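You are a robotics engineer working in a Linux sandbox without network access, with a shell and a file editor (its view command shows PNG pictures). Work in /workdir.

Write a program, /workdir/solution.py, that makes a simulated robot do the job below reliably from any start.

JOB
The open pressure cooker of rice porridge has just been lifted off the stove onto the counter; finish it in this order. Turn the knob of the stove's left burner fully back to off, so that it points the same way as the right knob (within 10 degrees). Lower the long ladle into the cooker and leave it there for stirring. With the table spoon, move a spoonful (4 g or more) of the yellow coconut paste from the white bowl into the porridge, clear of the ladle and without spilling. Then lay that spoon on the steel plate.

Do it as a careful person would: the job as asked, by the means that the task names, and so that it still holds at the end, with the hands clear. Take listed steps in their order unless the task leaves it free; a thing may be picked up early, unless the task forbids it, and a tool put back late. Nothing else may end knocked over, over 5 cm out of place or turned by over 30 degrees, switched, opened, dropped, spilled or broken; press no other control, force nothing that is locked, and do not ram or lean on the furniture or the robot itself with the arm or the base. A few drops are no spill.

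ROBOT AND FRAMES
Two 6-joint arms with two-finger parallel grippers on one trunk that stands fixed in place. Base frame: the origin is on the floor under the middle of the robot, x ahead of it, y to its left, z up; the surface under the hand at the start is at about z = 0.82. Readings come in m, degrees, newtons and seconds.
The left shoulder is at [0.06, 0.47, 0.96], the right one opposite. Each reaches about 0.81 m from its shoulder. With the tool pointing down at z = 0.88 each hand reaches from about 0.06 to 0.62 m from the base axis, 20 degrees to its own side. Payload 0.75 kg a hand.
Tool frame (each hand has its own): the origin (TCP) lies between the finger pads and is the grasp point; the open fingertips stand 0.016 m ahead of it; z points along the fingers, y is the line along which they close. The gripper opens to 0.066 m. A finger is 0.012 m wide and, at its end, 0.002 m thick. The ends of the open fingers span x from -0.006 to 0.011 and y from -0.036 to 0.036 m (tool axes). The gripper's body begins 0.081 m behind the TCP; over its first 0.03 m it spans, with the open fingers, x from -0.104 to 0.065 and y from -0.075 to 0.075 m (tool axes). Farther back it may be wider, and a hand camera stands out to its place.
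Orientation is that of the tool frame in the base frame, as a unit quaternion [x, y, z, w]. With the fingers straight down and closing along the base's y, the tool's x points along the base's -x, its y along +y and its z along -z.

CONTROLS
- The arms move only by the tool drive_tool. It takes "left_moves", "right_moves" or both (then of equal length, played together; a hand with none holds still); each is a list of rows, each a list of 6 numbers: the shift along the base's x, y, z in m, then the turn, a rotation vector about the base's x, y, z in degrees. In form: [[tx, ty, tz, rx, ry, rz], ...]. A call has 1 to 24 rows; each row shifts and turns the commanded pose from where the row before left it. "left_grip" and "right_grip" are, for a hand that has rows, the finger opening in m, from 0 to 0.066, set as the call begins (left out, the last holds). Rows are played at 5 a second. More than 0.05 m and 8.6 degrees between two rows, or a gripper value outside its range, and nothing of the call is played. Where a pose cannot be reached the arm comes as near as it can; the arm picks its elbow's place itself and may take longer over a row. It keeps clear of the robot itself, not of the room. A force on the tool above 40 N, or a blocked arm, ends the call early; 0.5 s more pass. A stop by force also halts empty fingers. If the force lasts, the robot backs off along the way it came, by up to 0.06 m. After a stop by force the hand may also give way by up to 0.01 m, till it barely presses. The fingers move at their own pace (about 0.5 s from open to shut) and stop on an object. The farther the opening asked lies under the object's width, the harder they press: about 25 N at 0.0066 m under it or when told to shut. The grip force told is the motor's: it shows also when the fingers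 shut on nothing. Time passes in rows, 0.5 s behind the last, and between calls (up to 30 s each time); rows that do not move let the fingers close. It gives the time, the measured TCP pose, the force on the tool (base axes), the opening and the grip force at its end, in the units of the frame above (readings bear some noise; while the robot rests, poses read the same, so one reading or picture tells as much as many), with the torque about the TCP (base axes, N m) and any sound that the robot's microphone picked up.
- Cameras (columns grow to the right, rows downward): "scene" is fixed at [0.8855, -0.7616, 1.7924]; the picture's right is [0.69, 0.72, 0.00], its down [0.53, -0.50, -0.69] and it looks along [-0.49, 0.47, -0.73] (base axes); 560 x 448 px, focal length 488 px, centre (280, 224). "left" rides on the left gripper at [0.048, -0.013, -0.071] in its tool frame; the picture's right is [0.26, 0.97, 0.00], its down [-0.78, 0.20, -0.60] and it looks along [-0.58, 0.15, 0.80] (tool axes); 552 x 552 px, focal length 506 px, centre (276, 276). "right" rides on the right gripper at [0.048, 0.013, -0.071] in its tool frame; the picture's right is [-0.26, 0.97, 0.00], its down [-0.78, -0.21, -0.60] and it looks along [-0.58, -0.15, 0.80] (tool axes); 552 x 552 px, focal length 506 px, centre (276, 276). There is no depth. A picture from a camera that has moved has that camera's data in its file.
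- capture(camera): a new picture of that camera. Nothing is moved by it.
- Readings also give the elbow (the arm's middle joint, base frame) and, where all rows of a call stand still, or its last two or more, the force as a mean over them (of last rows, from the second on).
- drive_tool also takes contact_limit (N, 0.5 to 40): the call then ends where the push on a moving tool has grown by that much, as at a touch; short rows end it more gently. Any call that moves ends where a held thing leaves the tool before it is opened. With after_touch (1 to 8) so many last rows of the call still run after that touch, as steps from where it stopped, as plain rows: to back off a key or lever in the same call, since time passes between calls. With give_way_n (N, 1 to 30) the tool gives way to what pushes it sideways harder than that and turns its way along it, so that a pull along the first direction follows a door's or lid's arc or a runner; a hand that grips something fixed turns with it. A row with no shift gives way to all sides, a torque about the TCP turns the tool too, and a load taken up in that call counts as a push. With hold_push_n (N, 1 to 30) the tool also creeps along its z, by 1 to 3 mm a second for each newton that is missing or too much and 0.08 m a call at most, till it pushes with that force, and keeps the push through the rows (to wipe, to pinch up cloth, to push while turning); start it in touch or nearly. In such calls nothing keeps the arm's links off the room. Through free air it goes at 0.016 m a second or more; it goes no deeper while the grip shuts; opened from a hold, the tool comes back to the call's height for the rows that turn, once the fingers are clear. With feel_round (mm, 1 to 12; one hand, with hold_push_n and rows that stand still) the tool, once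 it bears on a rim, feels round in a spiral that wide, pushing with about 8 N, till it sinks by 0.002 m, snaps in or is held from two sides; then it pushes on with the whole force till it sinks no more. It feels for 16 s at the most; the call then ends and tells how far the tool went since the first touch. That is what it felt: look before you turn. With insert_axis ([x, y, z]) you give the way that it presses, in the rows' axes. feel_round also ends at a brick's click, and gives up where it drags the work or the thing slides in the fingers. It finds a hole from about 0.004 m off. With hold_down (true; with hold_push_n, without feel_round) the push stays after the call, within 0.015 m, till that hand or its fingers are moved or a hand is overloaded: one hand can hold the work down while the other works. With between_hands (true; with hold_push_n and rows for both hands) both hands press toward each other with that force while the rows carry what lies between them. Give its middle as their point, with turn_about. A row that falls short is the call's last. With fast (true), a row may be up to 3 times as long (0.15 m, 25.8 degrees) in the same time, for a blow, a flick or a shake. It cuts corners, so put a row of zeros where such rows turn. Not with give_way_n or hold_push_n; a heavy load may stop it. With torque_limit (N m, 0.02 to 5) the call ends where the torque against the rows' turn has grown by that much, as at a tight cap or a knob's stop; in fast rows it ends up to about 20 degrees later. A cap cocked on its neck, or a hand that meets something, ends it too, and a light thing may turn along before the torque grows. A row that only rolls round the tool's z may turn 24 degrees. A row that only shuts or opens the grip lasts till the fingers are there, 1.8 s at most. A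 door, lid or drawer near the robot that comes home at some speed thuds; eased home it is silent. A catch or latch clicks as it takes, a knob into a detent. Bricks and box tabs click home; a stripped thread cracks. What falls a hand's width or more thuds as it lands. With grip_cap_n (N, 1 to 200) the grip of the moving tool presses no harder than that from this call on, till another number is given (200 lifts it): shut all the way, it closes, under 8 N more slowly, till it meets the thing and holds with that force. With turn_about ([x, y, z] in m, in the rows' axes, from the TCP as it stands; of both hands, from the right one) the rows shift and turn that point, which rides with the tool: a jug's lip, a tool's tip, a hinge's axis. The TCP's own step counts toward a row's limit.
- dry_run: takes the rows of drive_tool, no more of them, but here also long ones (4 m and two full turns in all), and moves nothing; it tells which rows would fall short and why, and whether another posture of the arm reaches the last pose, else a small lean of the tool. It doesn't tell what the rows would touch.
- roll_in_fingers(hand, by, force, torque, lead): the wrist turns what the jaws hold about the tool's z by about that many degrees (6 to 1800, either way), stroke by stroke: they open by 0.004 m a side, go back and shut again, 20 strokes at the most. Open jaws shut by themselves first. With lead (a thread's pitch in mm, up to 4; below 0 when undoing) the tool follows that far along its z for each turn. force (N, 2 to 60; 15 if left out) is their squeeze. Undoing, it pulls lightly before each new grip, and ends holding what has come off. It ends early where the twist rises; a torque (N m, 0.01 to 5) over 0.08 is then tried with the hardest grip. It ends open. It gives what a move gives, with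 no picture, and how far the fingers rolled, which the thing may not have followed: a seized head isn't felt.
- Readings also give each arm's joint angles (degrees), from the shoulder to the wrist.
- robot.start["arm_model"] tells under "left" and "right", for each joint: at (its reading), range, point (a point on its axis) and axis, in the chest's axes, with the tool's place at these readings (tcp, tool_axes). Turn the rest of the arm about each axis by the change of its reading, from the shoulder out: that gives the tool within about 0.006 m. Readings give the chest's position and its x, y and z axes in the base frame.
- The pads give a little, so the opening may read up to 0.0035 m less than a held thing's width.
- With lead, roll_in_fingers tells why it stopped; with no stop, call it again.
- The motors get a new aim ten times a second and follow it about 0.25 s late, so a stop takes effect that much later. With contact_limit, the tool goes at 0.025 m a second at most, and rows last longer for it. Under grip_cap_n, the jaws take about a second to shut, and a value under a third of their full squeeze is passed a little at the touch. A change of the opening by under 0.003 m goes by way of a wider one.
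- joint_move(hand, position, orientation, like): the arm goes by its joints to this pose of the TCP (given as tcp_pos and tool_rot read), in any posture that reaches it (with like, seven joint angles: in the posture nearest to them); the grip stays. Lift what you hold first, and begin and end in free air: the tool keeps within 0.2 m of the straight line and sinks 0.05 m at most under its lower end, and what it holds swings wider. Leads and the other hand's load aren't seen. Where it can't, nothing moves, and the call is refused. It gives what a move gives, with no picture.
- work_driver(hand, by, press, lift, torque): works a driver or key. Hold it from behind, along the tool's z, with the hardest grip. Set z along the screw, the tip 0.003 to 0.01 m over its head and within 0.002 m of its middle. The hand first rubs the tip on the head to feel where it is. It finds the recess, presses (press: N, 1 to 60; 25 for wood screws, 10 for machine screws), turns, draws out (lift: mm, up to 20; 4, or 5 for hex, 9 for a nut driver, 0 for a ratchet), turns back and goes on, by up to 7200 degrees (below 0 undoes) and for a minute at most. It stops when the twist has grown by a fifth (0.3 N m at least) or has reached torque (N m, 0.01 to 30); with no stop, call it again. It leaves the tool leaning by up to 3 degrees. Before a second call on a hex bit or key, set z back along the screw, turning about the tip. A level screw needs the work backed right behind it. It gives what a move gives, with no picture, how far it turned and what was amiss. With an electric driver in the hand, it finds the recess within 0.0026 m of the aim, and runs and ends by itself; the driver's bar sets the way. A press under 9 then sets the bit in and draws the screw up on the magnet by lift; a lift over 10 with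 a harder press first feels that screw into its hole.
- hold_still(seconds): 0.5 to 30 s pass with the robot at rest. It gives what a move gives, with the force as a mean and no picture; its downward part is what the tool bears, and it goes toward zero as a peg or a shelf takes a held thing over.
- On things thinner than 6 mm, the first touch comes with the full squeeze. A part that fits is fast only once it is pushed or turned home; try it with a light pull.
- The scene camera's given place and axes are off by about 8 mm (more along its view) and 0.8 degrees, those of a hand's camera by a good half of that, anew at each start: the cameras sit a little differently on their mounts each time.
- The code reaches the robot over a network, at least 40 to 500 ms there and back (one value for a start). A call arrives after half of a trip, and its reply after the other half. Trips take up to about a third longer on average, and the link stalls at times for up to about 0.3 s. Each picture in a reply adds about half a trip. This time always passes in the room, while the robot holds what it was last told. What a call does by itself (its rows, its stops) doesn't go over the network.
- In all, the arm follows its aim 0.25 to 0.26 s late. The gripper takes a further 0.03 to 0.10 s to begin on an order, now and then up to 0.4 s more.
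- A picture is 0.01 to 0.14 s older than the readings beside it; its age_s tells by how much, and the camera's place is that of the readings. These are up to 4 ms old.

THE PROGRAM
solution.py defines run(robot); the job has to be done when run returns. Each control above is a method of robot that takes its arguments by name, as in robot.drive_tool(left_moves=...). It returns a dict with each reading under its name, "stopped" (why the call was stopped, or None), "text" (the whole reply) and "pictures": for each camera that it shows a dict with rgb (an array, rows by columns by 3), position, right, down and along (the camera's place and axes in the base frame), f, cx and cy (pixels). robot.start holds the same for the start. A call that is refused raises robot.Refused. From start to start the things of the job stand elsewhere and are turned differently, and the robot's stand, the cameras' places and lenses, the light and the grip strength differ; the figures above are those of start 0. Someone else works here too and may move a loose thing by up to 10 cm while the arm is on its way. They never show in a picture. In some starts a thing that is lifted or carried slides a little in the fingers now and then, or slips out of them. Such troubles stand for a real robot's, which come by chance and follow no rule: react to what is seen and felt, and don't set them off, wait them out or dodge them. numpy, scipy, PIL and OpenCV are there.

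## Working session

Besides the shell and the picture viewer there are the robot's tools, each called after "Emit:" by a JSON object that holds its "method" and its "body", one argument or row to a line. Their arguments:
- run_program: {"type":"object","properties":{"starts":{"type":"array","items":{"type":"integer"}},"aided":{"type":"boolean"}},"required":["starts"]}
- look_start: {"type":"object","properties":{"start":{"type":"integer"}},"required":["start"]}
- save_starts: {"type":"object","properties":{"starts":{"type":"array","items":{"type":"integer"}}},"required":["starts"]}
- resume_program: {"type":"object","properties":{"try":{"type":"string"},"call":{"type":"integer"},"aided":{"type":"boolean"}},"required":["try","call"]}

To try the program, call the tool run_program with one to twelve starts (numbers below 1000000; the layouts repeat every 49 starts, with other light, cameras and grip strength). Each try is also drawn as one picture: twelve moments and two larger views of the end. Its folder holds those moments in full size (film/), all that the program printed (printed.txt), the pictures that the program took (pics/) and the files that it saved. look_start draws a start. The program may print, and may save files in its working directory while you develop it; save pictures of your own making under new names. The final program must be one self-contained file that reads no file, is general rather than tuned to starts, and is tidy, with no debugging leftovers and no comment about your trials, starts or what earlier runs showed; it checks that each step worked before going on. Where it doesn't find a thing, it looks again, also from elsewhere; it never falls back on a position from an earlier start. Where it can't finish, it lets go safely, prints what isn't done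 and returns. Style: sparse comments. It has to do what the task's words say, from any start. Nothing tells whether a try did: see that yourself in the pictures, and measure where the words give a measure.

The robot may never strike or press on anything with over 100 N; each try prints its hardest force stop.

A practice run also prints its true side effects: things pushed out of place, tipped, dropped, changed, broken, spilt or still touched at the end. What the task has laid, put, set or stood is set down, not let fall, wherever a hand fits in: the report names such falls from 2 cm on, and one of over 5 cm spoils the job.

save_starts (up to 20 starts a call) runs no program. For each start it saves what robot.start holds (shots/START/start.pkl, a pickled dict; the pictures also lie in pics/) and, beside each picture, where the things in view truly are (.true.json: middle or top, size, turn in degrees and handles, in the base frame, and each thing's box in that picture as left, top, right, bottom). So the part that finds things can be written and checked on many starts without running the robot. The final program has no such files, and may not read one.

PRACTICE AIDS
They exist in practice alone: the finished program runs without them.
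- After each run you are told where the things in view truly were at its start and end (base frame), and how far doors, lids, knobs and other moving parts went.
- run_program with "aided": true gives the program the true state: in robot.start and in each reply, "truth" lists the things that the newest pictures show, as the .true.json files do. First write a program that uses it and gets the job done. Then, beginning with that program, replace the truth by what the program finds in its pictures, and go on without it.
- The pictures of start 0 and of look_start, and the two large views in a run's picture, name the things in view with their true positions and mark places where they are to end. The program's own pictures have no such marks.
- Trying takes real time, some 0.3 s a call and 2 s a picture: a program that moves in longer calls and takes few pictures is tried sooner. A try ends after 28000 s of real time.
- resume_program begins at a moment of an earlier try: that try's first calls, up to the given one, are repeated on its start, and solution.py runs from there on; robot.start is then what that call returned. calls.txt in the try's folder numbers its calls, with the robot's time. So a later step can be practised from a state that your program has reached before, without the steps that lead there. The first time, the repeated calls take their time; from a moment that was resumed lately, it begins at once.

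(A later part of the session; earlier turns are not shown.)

```bash
cd /workdir; cat src/3_knob.py src/5_arm.py
```

```text
# ---------------------------------------------------------------- the knob's dial

# The dial's frame lies on the stove's front at the knob's axis, with the base's axes.
HIGH_ENDS = np.array([[0, 23.0, 0], [0, 47.4, 0]]) * MM
OFF_LABEL = np.array([0, 0, 23.4]) * MM
FIN_FRONT, MARK_RADIUS = -26 * MM, 9.4 * MM
FACING = np.array([[0, 0, 1.0], [1, 0, 0], [0, 1, 0]])


def print_at(view, image, dial, middle, size, wider, gaps, axes=FACING):
    """Middle and half of the long axis, in the dial's frame, of the brightest print in a window (sizes in mm).

    What is wider than the given box is background; gaps between letters are closed."""
    cell = 0.4

    def box(*sides):
        return np.ones([int(side / cell / 2) * 2 + 1 for side in sides[::-1]], np.uint8)

    window = Pose(middle - axes @ np.r_[size, 0] * MM / 2, axes)
    flat, free = (view.flatten(a, dial @ window, cell * MM, np.int32(np.divide(size, cell))) for a in (image, view.free))
    flat = cv2.morphologyEx(flat, cv2.MORPH_TOPHAT, box(*wider)) * free
    flat -= np.median(flat)
    peak = np.sort(flat, None)[-60]
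    count, labels = cv2.connectedComponents(cv2.morphologyEx(np.uint8(flat > 0.5 * peak), cv2.MORPH_CLOSE, box(gaps, 0)))
    if peak < 8 or count < 2:
        return None
    weight = np.clip(flat / peak - 0.25, 0, 0.5)
    patch = cv2.dilate(np.uint8(labels == np.bincount(labels.flat, weight.flat)[1:].argmax() + 1), box(1, 1))
    rows, columns = np.nonzero(patch)
    if free[rows, columns].min() < 0.5:
        return None
    at, weight = np.c_[columns, rows] * cell * MM, weight[rows, columns]
    sizes, directions = np.linalg.eigh(np.cov(at.T, aweights=weight, ddof=0))
    half = directions[:, 1] * np.sign(directions[0, 1]) * np.sqrt(3 * sizes[1])
    return window @ np.r_[np.average(at, 0, weight), 0], axes[:, :2] @ half


def find_mark(view, white, dial):
    """The white line on the knob's fin: bright, with the fin dark on both sides and at its other end."""
    turns = np.array([rx((90 - angle) * DEG) @ FACING for angle in range(-20, 125, 5)])
    strips = np.array([[(r + shift, side, 0) for r in range(-4, 5, 2)]
                       for shift, side in ((0, 0), (0, 3.3), (0, -3.3), (-14, 0))]) * MM
    shifts = np.array(list(itertools.product([0], range(-4, 5), range(-4, 5)))) * MM + [FIN_FRONT, 0, 0]
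    middles = turns[:, None, :, 0] * MARK_RADIUS + shifts
    points = middles[:, :, None, None] + np.einsum('aij,spj->aspi', turns, strips)[:, None]
    level = np.log(view.sample(white, view.project(dial @ points)) + 15).mean(-1)
    score = level[..., 0] - level[..., 1:].max(-1)
    a, b = np.unravel_index(score.argmax(), score.shape)
    return print_at(view, white, dial, middles[a, b], (20, 6), (8, 8), 0, turns[a]) if score[a, b] > 0.12 else None


def read_dial(view, orange, guess, doubt):
    """Fit the dial to its HIGH and OFF prints and the knob's mark; the pose carries the knob's angle from OFF."""
    white, dial = cv2.GaussianBlur(view.rgb.min(2), (0, 0), 0.7), guess
    for stage in range(5):
        angle = None
        high = print_at(view, orange, dial, HIGH_ENDS.mean(0), (46, 24), (12, 12), 4)
        if high is None or not 0.008 < high[1][1] < 0.018:
            return None
        pairs = list(zip(HIGH_ENDS, (high[0] - high[1], high[0] + high[1])))
        off = stage > 0 and print_at(view, white, dial, OFF_LABEL, (36, 14) if stage < 3 else (24, 9), (18, 0), 3)
        if off and 0.004 < off[1][1] < 0.01:
            pairs.append((OFF_LABEL, off[0]))
        mark = stage > 2 and find_mark(view, white, dial)
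        if mark and 0.004 < norm(mark[1]) < 0.011:
            along = mark[1] / norm(mark[1])
            angle = np.arctan2(along[1], along[2]) / DEG
            pairs.append((along * MARK_RADIUS + [FIN_FRONT, 0, 0], mark[0]))
        points, seen = (np.repeat(part, 2, 0) for part in zip(*pairs))
        noise = 0.5 + 0.25 * MM * view.f / norm(dial.p - view.pose.p)
        dial, information, miss = align(view, points, view.project(dial @ seen), np.tile(np.eye(2), (len(pairs), 1)),
                                        dial, guess, doubt, noise)
    agree = np.abs(miss).reshape(-1, 2).max(1) < 4 * noise
    dial.information, dial.support, dial.angle = information, agree.sum() / 4, angle if agree[-1] else None
    return dial


def find_dial(view, doubt, near=None):
    """The dial of the leftmost knob in the picture, or of the one near a place."""
    r, g, b = np.moveaxis(cv2.GaussianBlur(view.rgb, (0, 0), 0.8), -1, 0)
    orange = np.min([r - b, 2 * (g - b), 3 * (r - g)], 0)
    blur = 0.003 * view.f / (0.45 if near is None else norm(near - view.pose.p))
    tint = np.maximum(orange, -10) / (r + 40) * view.free
    score = cv2.GaussianBlur(tint, (0, 0), blur) - cv2.GaussianBlur(tint, (0, 0), 4 * blur)
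    peaks = np.argwhere((score == cv2.dilate(score, np.ones((int(6 * blur),) * 2, np.uint8))) & (score > 0.03))
    found = []
    for uv in sorted(peaks[:, ::-1], key=lambda uv: -score[uv[1], uv[0]]):
        plane = (UP * HEIGHT['knob'], UP) if near is None else (near, FACING[:, 2])
        place = view.on_plane(uv, *plane) - HIGH_ENDS.mean(0)
        if (0.5 < place[0] < 0.8 if near is None else norm(place - near) < 0.07) and len(found) < 5:
            found.append(read_dial(view, orange, Pose(place), doubt))
    found = [dial for dial in found if dial and dial.support > 0.7]
    return max(found, key=lambda dial: dial.support + dial.p[1], default=None)


# ---------------------------------------------------------------- clearance

def hand_points(side, gap):
    """Points on the gripper, in the tool frame, each with a radius."""
    grid = itertools.product
    rail = [(x, y, z, 0) for x, y, z in grid((-33, 30), range(-76, 77, 19), (-78, -100))]
    camera = [(65, MOUNT[side].p[1] / MM + y, z, 0) for y, z in grid((-12, 12), (-70, -93))]
    housing = [(x, y, z, 0) for x, y, z in grid((-115, -75), (-25, 25), (-95, -135))]
    fingers = [(x, y * (gap / MM / 2 + 28), -50, 0) for x, y in grid((-30, 28), (-1, 1))]
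    wrist = [(0, 0, z, 32) for z in range(-120, -201, -20)]
    return np.array(rail + camera + housing + fingers + wrist) * MM


def balls(name, pose):
    """Spheres that stand for a utensil at a pose."""
    along, _, height = PROFILE[name].T
    x = np.linspace(along[0], along[-1], 14)
    points, radii = np.c_[x, 0 * x, np.interp(x, along, height)], np.full(14, 0.003)
    if name == 'ladle':
        points, radii = np.vstack([points, CUP]), np.r_[radii, CUP_RADIUS]
    return np.c_[pose @ points, radii]


def ease(q):
    """Degrees by which a posture stays off the joints' ends and off a straight elbow or wrist."""
    if q is None:
        return -90
    return min(*((q - LIMITS[:, 0]) / DEG - [0, 0, 15, 0, 4, 0]), *((LIMITS[:, 1] - q) / DEG))


def beyond(sideways, above):
    return np.where((sideways > 0) & (above > 0), np.hypot(sideways, above), np.maximum(sideways, above))


def room_left(points, places):
    """Distance of each point from the robot's base and from the things at these places."""
    xy, z = points[:, :2], points[:, 2]
    gaps = [beyond(xy[:, 0] - 0.17, z - 0.835)]
    gaps += [beyond(norm(xy - shoulder[:2]) - 0.065, z - 0.99) for shoulder in SHOULDER.values()]
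    for name, place in places.items():
        if name == 'knob':
            gaps += [beyond(place[0] - xy[:, 0], z - 0.905), beyond(place[0] + 0.03 - xy[:, 0], z - 0.94)]
        elif name == 'cooker':
            out = norm(xy - place[:2])
            gaps += [beyond(out - 0.095, z - 0.962), beyond(out - 0.108, np.abs(z - 0.954) - 0.008)]
            along = np.clip(place[1] - xy[:, 1], -0.105, 0.225)
            width = 0.022 + 0.2 * np.abs(along)
            gaps.append(beyond(norm(xy - place[:2] + along[:, None] * [0, 1]) - width, np.abs(z - 0.94) - 0.025))
        elif name in RIM_RADIUS:
            gaps.append(beyond(norm(xy - place[:2]) - RIM_RADIUS[name], z - HEIGHT[name]))
    return np.min(gaps, 0)


# ---------------------------------------------------------------- one arm with its camera

LANDMARKS = list(HEIGHT)
SIGHTINGS = itertools.count(1)


class Arm:
    """Poses here are true ones: the readings are put right by a Kalman filter fed with sightings of landmarks."""

    def __init__(self, robot, side):
        self.robot, self.side = robot, side
        # Joint offsets, shoulder flex per N m, camera turn about the fingertips, then x and y of each landmark.
        self.state = np.zeros(10 + 2 * len(LANDMARKS))
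        self.doubt = np.diag(np.r_[np.array([0.6, 0.7, 0.7, 1.6, 1.6, 3.5, 0.08, 0.35, 0.35, 0.35]) * DEG,
                                   np.ones(2 * len(LANDMARKS))] ** 2)
        self.sliding, self.trust = np.zeros(6), 0.8
        self.places, self.seen_at, self.obstacles = {}, {}, np.zeros((0, 4))
        self.held, self.in_hand = None, None
        self.read(robot.start)
        self.command = self.holding()
        self.mount = find_mount(robot.start['pictures'][side], side, self.gap)

    def read(self, reply):
        self.reading = np.delete(reply[self.side + '_joint angles'], 2) * DEG * SIGN[self.side]
        self.gap = reply[self.side + '_finger_gap']

    def error(self, q):
        return self.state[:6] + np.eye(6)[1] * self.state[6] * (shoulder_load(self.side, q) - 5)

    @property
    def joints(self):
        return self.reading + self.error(self.reading)

    @property
    def tool(self):
        return forward(self.side, self.joints)

    # ---- seeing

    def aim_view(self, view):
        view.pose = self.tool @ Pose(TIP, turn(self.state[7:10])) @ Pose(-TIP) @ self.mount
        return view

    def look(self, picture=None):
        view = self.aim_view(View(picture or self.robot.capture(camera=self.side)['pictures'][self.side]))
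        view.hide_fingers(self.tool, self.gap)
        return view

    def look_past(self):
        """A view without the utensil in hand."""
        view = self.look()
        if self.held:
            view.hide_hull(self.tool @ self.in_hand @ SHAPES[self.held].points, 8)
        return view

    def effect(self, point):
        """How the pose of a thing seen at this point follows the filter's state."""
        tool, points, axes = chain(self.side, self.joints)
        points = np.vstack([points, points[1], [tool @ TIP] * 3])
        axes = np.vstack([axes, axes[1] * (shoulder_load(self.side, self.reading) - 5), tool.R.T])
        return np.pad(np.hstack([np.cross(axes, point - points), axes]).T, ((0, 0), (0, 2 * len(LANDMARKS))))

    def sighting_doubt(self, point):
        H = self.effect(point)
        return H @ self.doubt @ H.T + np.diag(spread([25, 25, 4], 0.7) ** 2)

    def learn(self, name, pose):
        k = slice(10 + 2 * LANDMARKS.index(name), 12 + 2 * LANDMARKS.index(name))
        H = self.effect(pose.p)
        play = H[:, :6] * np.array([0.1, 0.15, 0.15, 0.3, 0.3, 0.3]) * DEG
        noise = (np.linalg.inv(pose.information + np.diag(spread(300, 60) ** -2)) + play @ play.T
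                 + np.diag(spread(1.2, 0.3) ** 2))
        H[:2, k] = -np.eye(2)
        for moved in (False, True):
            if moved or name not in self.places:
                self.assume(name, pose.p, 0.1)
            miss = pose.to(Pose(np.r_[self.state[k], HEIGHT[name]]))
            weight = np.linalg.inv(H @ self.doubt @ H.T + noise)
            if miss @ weight @ miss < 22:
                gain = self.doubt @ H.T @ weight
                self.state += gain @ miss
                self.doubt -= gain @ H @ self.doubt
                break
        for i, other in enumerate(LANDMARKS):
            if other in self.places:
                self.places[other] = np.r_[self.state[10 + 2 * i:12 + 2 * i], HEIGHT[other]]

    def assume(self, name, place, doubt):
        k = slice(10 + 2 * LANDMARKS.index(name), 12 + 2 * LANDMARKS.index(name))
        self.state[k], self.doubt[k], self.doubt[:, k] = place[:2], 0, 0
        self.doubt[k, k] = np.eye(2) * doubt ** 2
        self.places[name] = np.r_[place[:2], HEIGHT[name]]

    def survey(self, view, *names):
        """Find landmarks in a fresh view and learn from them; gives those found, as they lie before the hand."""
        found = {}
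        for name in names:
            doubt = self.sighting_doubt(self.places.get(name, view.pose @ [0, 0, 0.4]))
            if name == 'knob':
                pose = find_dial(view, doubt, self.places.get(name))
            else:
                pose = find_rim(view, name, doubt, self.places.get(name) if self.held else None)
            if pose:
                found[name] = pose, view.pose.inverse @ pose
                self.learn(name, pose)
                self.seen_at[name] = next(SIGHTINGS)
                self.aim_view(view)
        for pose, seen in found.values():
            pose.p, pose.R = view.pose @ seen.p, view.pose.R @ seen.R
        return {name: pose for name, (pose, _) in found.items()}

    # ---- planning

    def body(self, q, gap, load=True):
        tool, points, _ = chain(self.side, q)
        hand = hand_points(self.side, gap)
        if self.held and load:
            hand = np.vstack([hand, balls(self.held, self.in_hand)])
        fore = np.c_[np.linspace(points[2], points[3], 7), np.full(7, 0.035)]
        return np.vstack([np.c_[tool @ hand[:, :3], hand[:, 3]], fore])

    def clearance(self, q, gap=OPEN, tips=True, but=None):
        """Least distance of the arm and its load from the room and the other arm, but for the vessel worked in."""
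        if q is None:
            return -1.0
        gap = self.gap if self.held else gap
        body = self.body(q, gap, load=but is None)
        above = (body[:, 2] - body[:, 3]).min() - COUNTER
        if tips:
            ends = forward(self.side, q) @ [TIP + [0, gap / 2, 0], TIP - [0, gap / 2, 0]]
            body = np.vstack([body, np.c_[ends, [0.005] * 2]])
        room = room_left(body[:, :3], {name: place for name, place in self.places.items() if name != but})
        apart = norm(body[:, None, :3] - self.obstacles[:, :3]) - self.obstacles[:, 3]
        return min(above, (np.minimum(room, apart.min(1, initial=1)) - body[:, 3]).min())

    def rate(self, way, **options):
        """Merit of a run of tool poses: 0 where it is well clear and easy on the joints, -inf where it will not do."""
        path = [self.solve(tool) for tool in way]
        easy = min(map(ease, path))
        clear = min(self.clearance(q, **options) for q in path) / MM if easy > 0 else 0
        return min(clear - 14, 0) + min(easy - 7, 0) if clear > 4 else -np.inf

    def best_way(self, ways, **options):
        """Of (liking, tool poses), the best that can be followed, with its merit."""
        best = (-np.inf, None)
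        for liking, way in sorted(ways, key=lambda entry: -entry[0]):
            merit = liking + self.rate(way, **options) if liking > best[0] else -np.inf
            if merit > best[0] and self.lines(way[1:], begin=way[0]) is not None:
                best = merit, way
        return best

    def mind(self, other, extra=np.zeros((0, 4))):
        """Take the other arm, where it stands now, and further spheres as obstacles."""
        self.obstacles = np.vstack([other.body(other.joints, OPEN)[::2] + [0, 0, 0, 0.025], extra,
                                    np.r_[other.tool.p, 0.05]])

    def solve(self, tool):
        return solve_joints(self.side, tool)

    def with_tips_at(self, posture, point):
        """The fingertips at a point with the wrist as in this posture, unless shoulder or elbow run out of range."""
        def miss(q):
            return np.r_[(forward(self.side, q) @ TIP - point) / MM, (q - posture)[3:] / DEG]

        low, high = LIMITS.T + np.array([[0, 0, 9, 0, 0, 0], [0, -1.2, 0, 0, 0, 0]]) * DEG
        return least_squares(miss, np.clip(posture, low + 1e-3, high - 1e-3), bounds=(low, high), xtol=1e-3).x

    def nearest(self, q, goal):
        """The posture near q that comes closest to a pose just out of range, or None."""
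        def miss(q):
            return forward(self.side, q).to(goal) / spread(1, 2)

        found = least_squares(miss, np.clip(q, *(LIMITS + [1e-6, -1e-6]).T), bounds=LIMITS.T, max_nfev=20)
        return found.x if norm(found.fun) < 4 else None

    def lines(self, waypoints, step=0.04, begin=None):
        """Joint angles along straight lines through the waypoints, or None. From a given beginning they are exact."""
        path, here = [self.solve(begin) if begin else self.joints], begin or self.tool
        for there in waypoints:
            x = here.to(there)
            count = int(max(norm(x[:3]) / step, norm(x[3:]) / min(7 * DEG, step * 6))) + 1
            for i in range(count):
                tool = here.nudged(x * (i + 1) / count)
                q = self.solve(tool)
                if q is None or np.abs(q - path[-1]).max() > 0.7:
                    q = None if begin else self.nearest(path[-1], tool)
                    if q is None:
                        return None
                path.append(q)
            here = there
        return path[1:]

    def sweep(self, a, b):
        """Joint angles evenly between two postures, a row apart."""
        poses = [forward(self.side, q) for q in np.linspace(a, b, 9)]
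        steps = np.array([one.to(two) for one, two in zip(poses, poses[1:])])
        rows = np.maximum(norm(steps[:, :3]) / 0.046, norm(steps[:, 3:]) / (8 * DEG))
        rows = np.r_[0, np.cumsum(np.maximum(rows, np.abs(b - a).max() / (8 * 18 * DEG)) + 1e-6)]
        shares = np.interp(np.linspace(0, rows[-1], int(rows[-1]) + 2)[1:], rows, np.linspace(0, 1, 9))
        return [a + (b - a) * share for share in shares]

    def route(self, goal):
        """A path to the goal that keeps as clear as its ends do, by way of higher poses if need be."""
        ends = [self.joints, self.solve(goal)]
        if ends[1] is None:
            return None
        needed = [min(0.025, self.clearance(q) - 0.003) for q in ends]
        for rise, fall in sorted(itertools.product((0, 0.05, 0.1, 0.17, 0.25), repeat=2), key=sum):
            vias = [self.raised(self.tool, rise), self.raised(goal, fall)]
            if any(q is None for q in vias):
                continue
            legs = [self.sweep(ends[0], vias[0]) if rise else [], self.sweep(vias[0] if rise else ends[0], vias[1]),
                    self.sweep(vias[1], ends[1]) if fall else []]
            path = legs[0] + legs[1] + legs[2]
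            if all(self.clearance(q) > min(needed[0] + 0.006 * i, needed[1] + 0.006 * (len(path) - 1 - i), 0.025)
                   and forward(self.side, q).p[2] > min(self.tool.p[2], goal.p[2], 0.95) - 0.01
                   for i, q in enumerate(path)):
                return path
        return None

    def raised(self, tool, rise):
        inward = (SHOULDER[self.side] - tool.p) * [1, 1, 0]
        postures = (self.solve(tool + UP * rise + inward / norm(inward) * rise * k) for k in (0, 0.3, 0.7))
        return next((q for q in postures if q is not None), self.joints if not rise else None)

    # ---- moving

    def holding(self):
        """The command that would hold the arm where it reads."""
        return forward(self.side, self.reading + trailing(self.side, self.reading, self.sliding))

    def play(self, path, grip=None, rest=0, free=True, **options):
        """Drive through joint angles, leading the command by what the joints trail. Gives the reason for a stop."""
        q, rows = self.reading, []
        for true in path:
            wanted = true - self.error(true)
            self.sliding = np.clip(self.sliding + (wanted - q) / (0.15 * DEG), -1, 1)
            q, before = wanted, self.command
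            self.command = forward(self.side, q + trailing(self.side, q, self.sliding))
            row = before.to(self.command) / [1, 1, 1, DEG, DEG, DEG]
            parts = int(max(norm(row[:3]) / 0.0495, norm(row[3:]) / 8.5)) + 1
            rows += [(row / parts).tolist()] * parts
        rows += [[0.0] * 6] * rest
        if grip is not None:
            options[self.side + '_grip'] = grip
        for i in range(0, len(rows), 24):
            self.reply = self.robot.drive_tool(**{self.side + '_moves': rows[i:i + 24]}, **options)
            self.read(self.reply)
            stop = self.reply['stopped'] or next((key for key in self.reply if 'out of reach' in key), None)
            if stop:
                self.sliding, self.trust = np.zeros(6), 0.8
                self.command = self.holding()
            if self.held and grip is None and self.gap < 0.0008:
                name, self.held = self.held, None
                raise Slipped(f'the {name} has slipped from the fingers')
            if stop:
                return stop
        if free and len(path):
            self.command = self.command.nudged(self.trust * self.command.to(self.holding()))
            self.trust = max(0.3, self.trust * 0.65)
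        return None

    def move(self, *waypoints, step=0.04, **options):
        path = self.lines(waypoints, step)
        if path is None:
            raise Trouble(f'the {self.side} arm cannot follow a path')
        return self.play(path, **options)

    def settle(self, goal, within=0.002):
        for _ in range(3):
            if norm(self.tool @ TIP - goal @ TIP) > within:
                self.command = self.command.nudged(0.5 * self.command.to(self.holding()))
                self.move(goal)

    def travel(self, goal, **options):
        for _ in range(3):
            path = self.route(goal)
            if path is None:
                break
            self.play(path, **options)
            if norm(self.tool.p - goal.p) < 0.025 and norm(self.tool.to(goal)[3:]) < 6 * DEG:
                return
        raise Trouble(f'the {self.side} arm finds no clear way')

    def watch(self, spot, distance, dip, heading=None):
        """Take a view of a spot from about this distance and direction; under the fingers, if they hold something."""
        heading = bearing(spot - SHOULDER[self.side]) if heading is None else heading
        aside = 20 if self.held else 0
        changes = itertools.product((0, 15, -15, 35, -35), (0, -10, 10, -20, -30), (0, 0.06, 0.12, 0.2))
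        for swing, tip, back in sorted(changes, key=lambda c: abs(c[0]) / 20 + abs(c[1]) / 10 + c[2] / 0.06):
            sight = toward(heading + swing) * np.cos((dip + tip) * DEG) - UP * np.sin((dip + tip) * DEG)
            R = pointing(heading + swing, dip + tip + 36 - aside)
            R = turn(np.cross(R @ self.mount.R @ rx(aside * DEG)[:, 2], sight)) @ R
            goal = Pose(spot - sight * (distance + back) - R @ self.mount.p, R)
            q = self.solve(goal)
            if self.clearance(q) > 0.035 and ease(q) > 3 and self.route(goal):
                self.travel(goal, grip=None if self.held else OPEN)
                return self.look_past()
        return None

    def touch(self, goal):
        """Go slowly down through the goal till the counter is met. The joints' friction can feign a touch."""
        for force in (7, 8, 10, 13, 16, 20):
            self.move(goal - UP * 0.008, step=0.004, contact_limit=force, free=False)
            if self.tool.p[2] < goal.p[2] + 0.004:
                break

    def lower(self, goal):
        """Go slowly down a little past the goal, so that what is held comes to bear."""
        self.move(goal - UP * 0.003, step=0.005, free=False)

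    def set_grip(self, gap):
        for _ in range(3):
            if not self.play([], grip=gap, rest=3):
                break
```

```bash
cd /workdir; cat src/6_job.py src/7_pick.py
```

```text
# ---------------------------------------------------------------- the job

HOME = {'left': Pose([0.3, 0.36, 1.1], pointing(-20, 85)), 'right': Pose([0.3, -0.42, 1.12], pointing(10, 85))}
LOOK_AT = {'left': [(0.29, 0.11), (0.3, -0.06), (0.3, 0.3), (0.43, 0.05), (0.43, 0.3)],
           'right': [(0.3, -0.39), (0.28, -0.16), (0.32, -0.58), (0.44, -0.42), (0.32, 0.02)]}
SPOONFUL = 4.8


def grasp(x, dip, lean=0):
    """Tool pose in a utensil's frame with the fingertips on the counter beside its handle."""
    R = rx(lean * DEG) @ pointing(0, dip)
    return Pose([x, 0, 0] - R @ [0.01 if dip < 90 else -0.005, 0, 0.016], R)


def standing(tool, level, gap=0.028):
    """The tool pose raised or lowered so that its lower fingertip is at this level."""
    tips = tool @ [(x, y * (gap / 2 + 0.002), 0.016) for x in (0.01, -0.005) for y in (-1, 1)]
    return tool + UP * (level - tips[:, 2].min())


def resting(name, pose):
    """A sighted pose as a utensil can lie: level, or the spoon rolled onto one side of its bowl."""
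    return lying(pose.p, pose.heading, 0, 15 * np.sign(pose.roll) * (name == 'spoon' and abs(pose.roll) > 7))


class Job:
    def __init__(self, robot):
        self.robot = robot
        self.left, self.right = Arm(robot, 'left'), Arm(robot, 'right')
        pictures = robot.start['pictures']
        self.left.survey(self.left.look(pictures['left']), 'bowl', 'plate', 'knob')
        self.right.survey(self.right.look(pictures['right']), 'cooker')
        scene = View(pictures['scene'])
        for name in ('bowl', 'cooker'):
            known = self.left.places.get(name, self.right.places.get(name))
            pose = Pose(known) if known is not None else find_rim(scene, name, spread([30, 30, 12], 2))
            for arm in (self.left, self.right):
                if pose and name not in arm.places:
                    arm.assume(name, pose.p, 0.03)
        self.in_cooker, self.ladle_heading, self.added = np.zeros((0, 4)), 50, 0

    def use(self, arm):
        other = self.right if arm is self.left else self.left
        for name, place in other.places.items():
            newer = other.seen_at.get(name, 0) > arm.seen_at.get(name, 0)
            if name not in arm.places or newer and norm(place - arm.places[name]) > 0.04:
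                arm.assume(name, place, 0.03)
        arm.mind(other, self.in_cooker + np.r_[arm.places.get('cooker', np.zeros(3)), 0])
        return arm

    def park(self, arm):
        if norm(arm.tool.p - HOME[arm.side].p) > 0.03:
            self.use(arm).travel(HOME[arm.side], grip=None if arm.held else OPEN)

    # ---- the knob

    def knob_posture(self):
        """Heading, dip and roll of the fingers that keep the hand off the bowl and the stove, and the elbow bent."""
        arm, postures = self.left, []
        for short in (0, 0.008, 0.016, 0.03):
            knob = arm.places['knob'] + short * np.array([-0.6, 0.6, 0.5])
            for heading, dip, roll in itertools.product(range(-52, -19, 4), range(14, 42, 3), (-45, -20, 0)):
                R = pointing(heading, dip, roll)
                q, other = (arm.solve(Pose(knob + np.array(point) * MM - R @ TIP, R))
                            for point in ((-21, -16, -7), (-17, 22, 2)))
                if q is not None and abs(q[3]) < 105 * DEG and q[4] > 8 * DEG:
                    _, _, elbow, forearm, wrist, _ = q / DEG
                    clear = min(arm.clearance(q, 0, False), arm.clearance(other, 0, False)) / MM
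                    merit = (2 * min(clear - 5, 1.3 * (elbow - 39), 4) + 0.15 * min(wrist, 20) + 0.1 * min(elbow, 55)
                             + 0.12 * dip - 0.12 * abs(roll + 18) - 0.25 * abs(heading + 24) - 0.05 * max(abs(forearm), 30))
                    postures.append((merit, q, (heading, dip, roll)))
            if postures:
                return max(postures, key=lambda entry: entry[0])[1:]
        raise Trouble('the knob is out of reach')

    def dial_view(self, heading, dip, roll, back=0.0):
        """A pose to read the dial from, with the wrist as nearly as in the strokes as there is room for."""
        views = []
        for steeper, farther in itertools.product((0, 3, -3, 7, -7, 13, 22), back + np.array([0, 0.02, 0.04, 0.07, 0.11])):
            R = pointing(heading, max(dip + 5, 35) + steeper, roll)
            views.append((-0.5 * abs(steeper) - 120 * farther,
                          [Pose(self.left.places['knob'] - R @ [-0.004 - 0.3 * farther, 0.01, 0.084 + farther], R)]))
        return self.planned(self.left.best_way(views), 'knob')[0]

    def planned(self, plan, what):
        if plan[1] is None:
            raise Trouble(f'the {what} is out of reach')
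        return plan[1]

    def find_knob(self):
        arm = self.use(self.left)
        for back, side in ((85, 0), (140, 0.1), (170, -0.1), (140, 0.25), (200, 0)):
            R = pointing(-30, min(40 + 0.22 * back, 70))
            tips = arm.places.get('knob', [0.66, side, HEIGHT['knob']]) + np.array([-54 - back, 20 + 0.5 * back, 38 + 0.6 * back]) * MM
            if arm.clearance(arm.solve(Pose(tips - R @ TIP, R))) > 0.02:
                arm.travel(Pose(tips - R @ TIP, R))
                if 'knob' in arm.survey(arm.look(), 'bowl', 'knob'):
                    arm.assume('knob', arm.places['knob'], 0.012)
                    return
                arm.places.pop('knob', None)
        raise Trouble('the knob is not to be seen')

    def stroke_knob(self, dial, posture, heading, deeper):
        """Shut fingers press the fin's right end down, then its left end over to upright. Gives the reason for a stop.

        The push to the right keeps its distance from the shoulder: the arm gives way sideways, but hardly lengthways."""
        arm, y = self.left, -12 + 8 * np.tan(max(heading, -48) * DEG)
        z = np.clip(24 - 0.48 * dial.angle, 0, 15)
        down = [(-29, y + 2, 26), (-20, y, 16), (-19, y, 4), (-20, y, -8), (-21, y, -14), (-22, y + 1, -14),
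                (-25, y + 1, 12), (-31, y + 5, 31), (-32, 16, 32), (-31, 35, 26)]
        across = [(-28, 33, z + 10), (-22, 24, z), (-19, 17, z), (-19, 12, 5 + 0.7 * z), (-21, 7, 11 + 0.3 * z),
                  (-23, 2, 15), (-26, -4, 16), (-27, -5, 16), (-36, 3, 20), (-44, 14, 36)]
        path = [arm.with_tips_at(posture, dial.p + np.add(point, [deeper, 0, 0]) * MM)
                for point in (down if dial.angle > 55 else [(-35, 35, 30)]) + across]
        stop = arm.play(arm.sweep(arm.joints, path[0]) + path[1:], grip=0)
        for _ in range(3):
            if norm(arm.tool @ TIP - dial.p) < 0.045:
                arm.move(arm.tool + [-0.018, 0.008, 0.018])
        return stop

    def turn_knob_off(self):
        arm, deeper, before, stop = self.left, 0, 360, None
        self.find_knob()
        posture, angles = self.knob_posture()
        arm.travel(self.dial_view(*angles))
        for attempt in range(12):
            dial = arm.survey(arm.look(), 'knob').get('knob')
            if dial is None or dial.angle is None:
                arm.travel(self.dial_view(angles[0] + (8, 16, 0)[attempt % 3], angles[1] + 6, 0, 0.015 + 0.008 * attempt))
                continue
            if abs(dial.angle) < 6:
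                arm.move(arm.tool + [-0.04, 0.025, 0.045])
                return
            viewed = posture
            if attempt < 2:
                posture, angles = self.knob_posture()
            if abs(posture[3] - viewed[3]) < 25 * DEG:
                deeper = np.clip(deeper + (-2 if stop else 2.5 * (dial.angle > before - 12)), -4, 6)
                before, stop = dial.angle, self.stroke_knob(dial, posture, angles[0], deeper)
            arm.play(arm.sweep(arm.joints, arm.solve(self.dial_view(*angles))), grip=OPEN)
        raise Trouble('the knob does not come to OFF')

    # ---- finding things

    def sight(self, arm, view, name, near=None):
        doubt = arm.sighting_doubt(view.pose @ [0, 0, 0.25]) + np.diag(spread(0, 0, 6) ** 2)
        if near:
            shifts = np.array(list(itertools.product([0], (0, -4, 4, -8, 8), (0, -4, 4)))) * MM
            return best_fit(view, name, [near @ Pose(shift) for shift in shifts], doubt, whole=False)
        return best_fit(view, name, search(view, SHAPES[name], COUNTER, range(0, 360, 3), 5, least=0.6), doubt)

    def find_utensil(self, arm, name, last=None):
        spots = ([last[:2]] if last is not None else []) + LOOK_AT[arm.side]
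        along = -90 if arm is self.left else 90
        for heading, spot in itertools.product((along, along / 3), spots):
            view = arm.watch(np.r_[spot, COUNTER], 0.4 if name == 'ladle' else 0.33, 68, heading)
            if view:
                arm.survey(view, 'cooker', 'bowl', 'plate')
                pose = self.sight(arm, view, name)
                if pose:
                    return resting(name, pose)
        raise Trouble(f'the {name} is not to be seen')

    def find_vessel(self, arm, name, distance=0.33):
        """Look at a vessel where it was last seen, then round about. Gives the view."""
        self.use(arm)
        spots = [(arm.places[name][:2], distance + back) for back in (0, 0.1)] if name in arm.places else []
        spots += [((0.42, y), 0.42) for y in sorted(np.arange(-0.3, 0.7, 0.2), key=lambda y: abs(y - SHOULDER[arm.side][1] / 2))]
        for spot, distance in spots:
            view = arm.watch(np.r_[spot, HEIGHT[name]], distance, 40 if arm.held else 50)
            if view and arm.survey(view, name):
                return view
        raise Trouble(f'the {name} is not to be seen')

    def approach(self, arm, name, plan):
        """Bring the utensil to where a plan for a vessel begins, following the vessel if it has been moved."""
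        for _ in range(5):
            before = arm.places[name]
            self.use(arm).travel(self.planned(plan(arm.in_hand), name)[0])
            confirmed = arm.survey(arm.look_past(), name)
            if not confirmed:
                self.find_vessel(arm, name, 0.38)
            if norm(arm.places[name] - before) < 0.015:
                way = self.planned(plan(arm.in_hand), name)
                if not confirmed:
                    arm.travel(way[0])
                return way
        raise Trouble(f'the {name} does not stay in its place')

    # ---- taking and putting down

    def best_grasp(self, arm, thing, options):
        """Of the options (liking, grasp), the best at this place: tool poses from the grasp outward."""
        tools = [(liking, standing(thing @ hold, thing.p[2])) for liking, hold in options]
        return arm.best_way([(liking, [tool + out * back for back in (0, 0.025, 0.055, 0.09)])
                             for liking, tool in tools for out in (UP, -tool.R[:, 2])], gap=0.045)[1]

    def take(self, arm, name, thing, way):
        """Close in with a look at each stage, pinch the handle and lift. Gives where it lies if that has changed."""
        way = [thing.inverse @ tool for tool in way]
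        x = (way[0] @ TIP)[0]
        half, height = (np.interp(x, PROFILE[name][:, 0], column) for column in PROFILE[name].T[1:])
        pinched = np.array([x, 0, height])
        view = arm.watch(thing @ [NECK[name] - 0.03, 0, 0], 0.21, 50, bearing(thing.R @ way[0].R[:, 1]) - 90)
        for near in (False, True):
            if near:
                arm.travel(thing @ way[3], grip=OPEN)
                arm.move(thing @ way[1], step=0.02)
                view = arm.look()
            seen = self.sight(arm, view, name, near and thing) if view else thing
            rests = seen and (lying(seen.p, seen.heading, 0, thing.roll) if near else resting(name, seen))
            if not seen or norm(seen.p - thing.p) > 0.025 or norm(rests.to(thing)[3:]) > 10 * DEG:
                arm.move(arm.tool + UP * 0.05 * near)
                return None if near else rests
            thing = Pose(seen @ pinched, rests.R) @ Pose(-pinched)
        goal = thing @ way[0]
        arm.move(goal + UP * 0.011, step=0.012, grip=2 * half + 0.018)
        arm.settle(goal + UP * 0.011)
        arm.touch(goal)
        arm.set_grip(0)
        lies = arm.tool.inverse @ (thing + UP * (arm.tool.p - standing(goal, thing.p[2], 2 * half).p)[2])
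        if abs(arm.gap - 2 * half) < 0.005:
            arm.held, arm.in_hand = name, lies + [0, -(lies @ pinched)[1], 0]
        else:
            arm.set_grip(2 * half + 0.022)
        arm.move(arm.tool + UP * 0.01, thing @ way[2], step=0.015)
        return None

    def pick_up(self, arm, name):
        last, thing = arm.tool.p if arm.in_hand else None, None
        for _ in range(9):
            thing = thing or self.find_utensil(self.use(arm), name, last)
            way = self.best_grasp(arm, thing, self.ladle_grasps() if name == 'ladle' else self.spoon_grasps())
            last, thing = thing.p, self.take(arm, name, thing, way) if way else self.shift(arm, name, thing)
            if arm.held:
                return
        raise Trouble(f'the {name} cannot be picked up')

    def free_places(self, arm, name):
        """Places on the counter where a utensil lies clear of everything and is easy to take, the best first."""
        side, edge = np.sign(SHOULDER[arm.side][1]), self.left.places['knob'][0] - 0.455
        ys = (0.1, 0.04, 0.16, -0.02) if name == 'spoon' else (0.42, 0.5, 0.34)
        for y, x in itertools.product(ys, (0.075, 0.05, 0.11)):
            pose = lying((edge + x, side * y, COUNTER), -95 * side)
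            if room_left(balls(name, pose)[:, :3], arm.places).min() > 0.03:
                yield pose

    def shift(self, arm, name, thing):
        """Take a utensil from above and lay it where it can be taken for use. Gives where it lies then."""
        middle = 0.01 if name == 'ladle' else -0.02
        grasps = [(-0.1 * abs(dip - 75) - 150 * abs(x) - 3 * bool(flip), lying((middle + x, 0, 0), flip) @ grasp(0, dip))
                  for x, dip, flip in itertools.product((0, 0.012, -0.02), (80, 68, 95), (0, 180))]
        for place in self.free_places(arm, name):
            if self.best_grasp(arm, place, self.ladle_grasps() if name == 'ladle' else self.spoon_grasps()):
                way = self.best_grasp(arm, thing, [(liking + arm.rate([place @ hold + UP * z for z in (0, 0.07)]), hold)
                                                   for liking, hold in grasps])
                if way:
                    seen = self.take(arm, name, thing, way)
                    if not arm.held:
                        return seen
                    self.put_down(arm, place)
                    return place
        raise Trouble(f'the {name} lies where the hand cannot get at it')

    def put_down(self, arm, place):
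        goal = place @ arm.in_hand.inverse
        arm.travel(goal + UP * 0.06)
        arm.move(goal + UP * 0.012, step=0.015)
        arm.lower(goal)
        self.release(arm)

    def release(self, arm):
        arm.held = None
        arm.set_grip(arm.gap + 0.022)
        arm.move(arm.tool + UP * 0.02, arm.tool + UP * 0.045 - arm.tool.R[:, 2] * 0.025, step=0.015)

    def persist(self, step):
        """Carry a step out, beginning it anew when the utensil slips from the fingers."""
        for _ in range(3):
            try:
                return step()
            except Slipped as why:
                print(f'Trying again: {why}.')
        return step()
```

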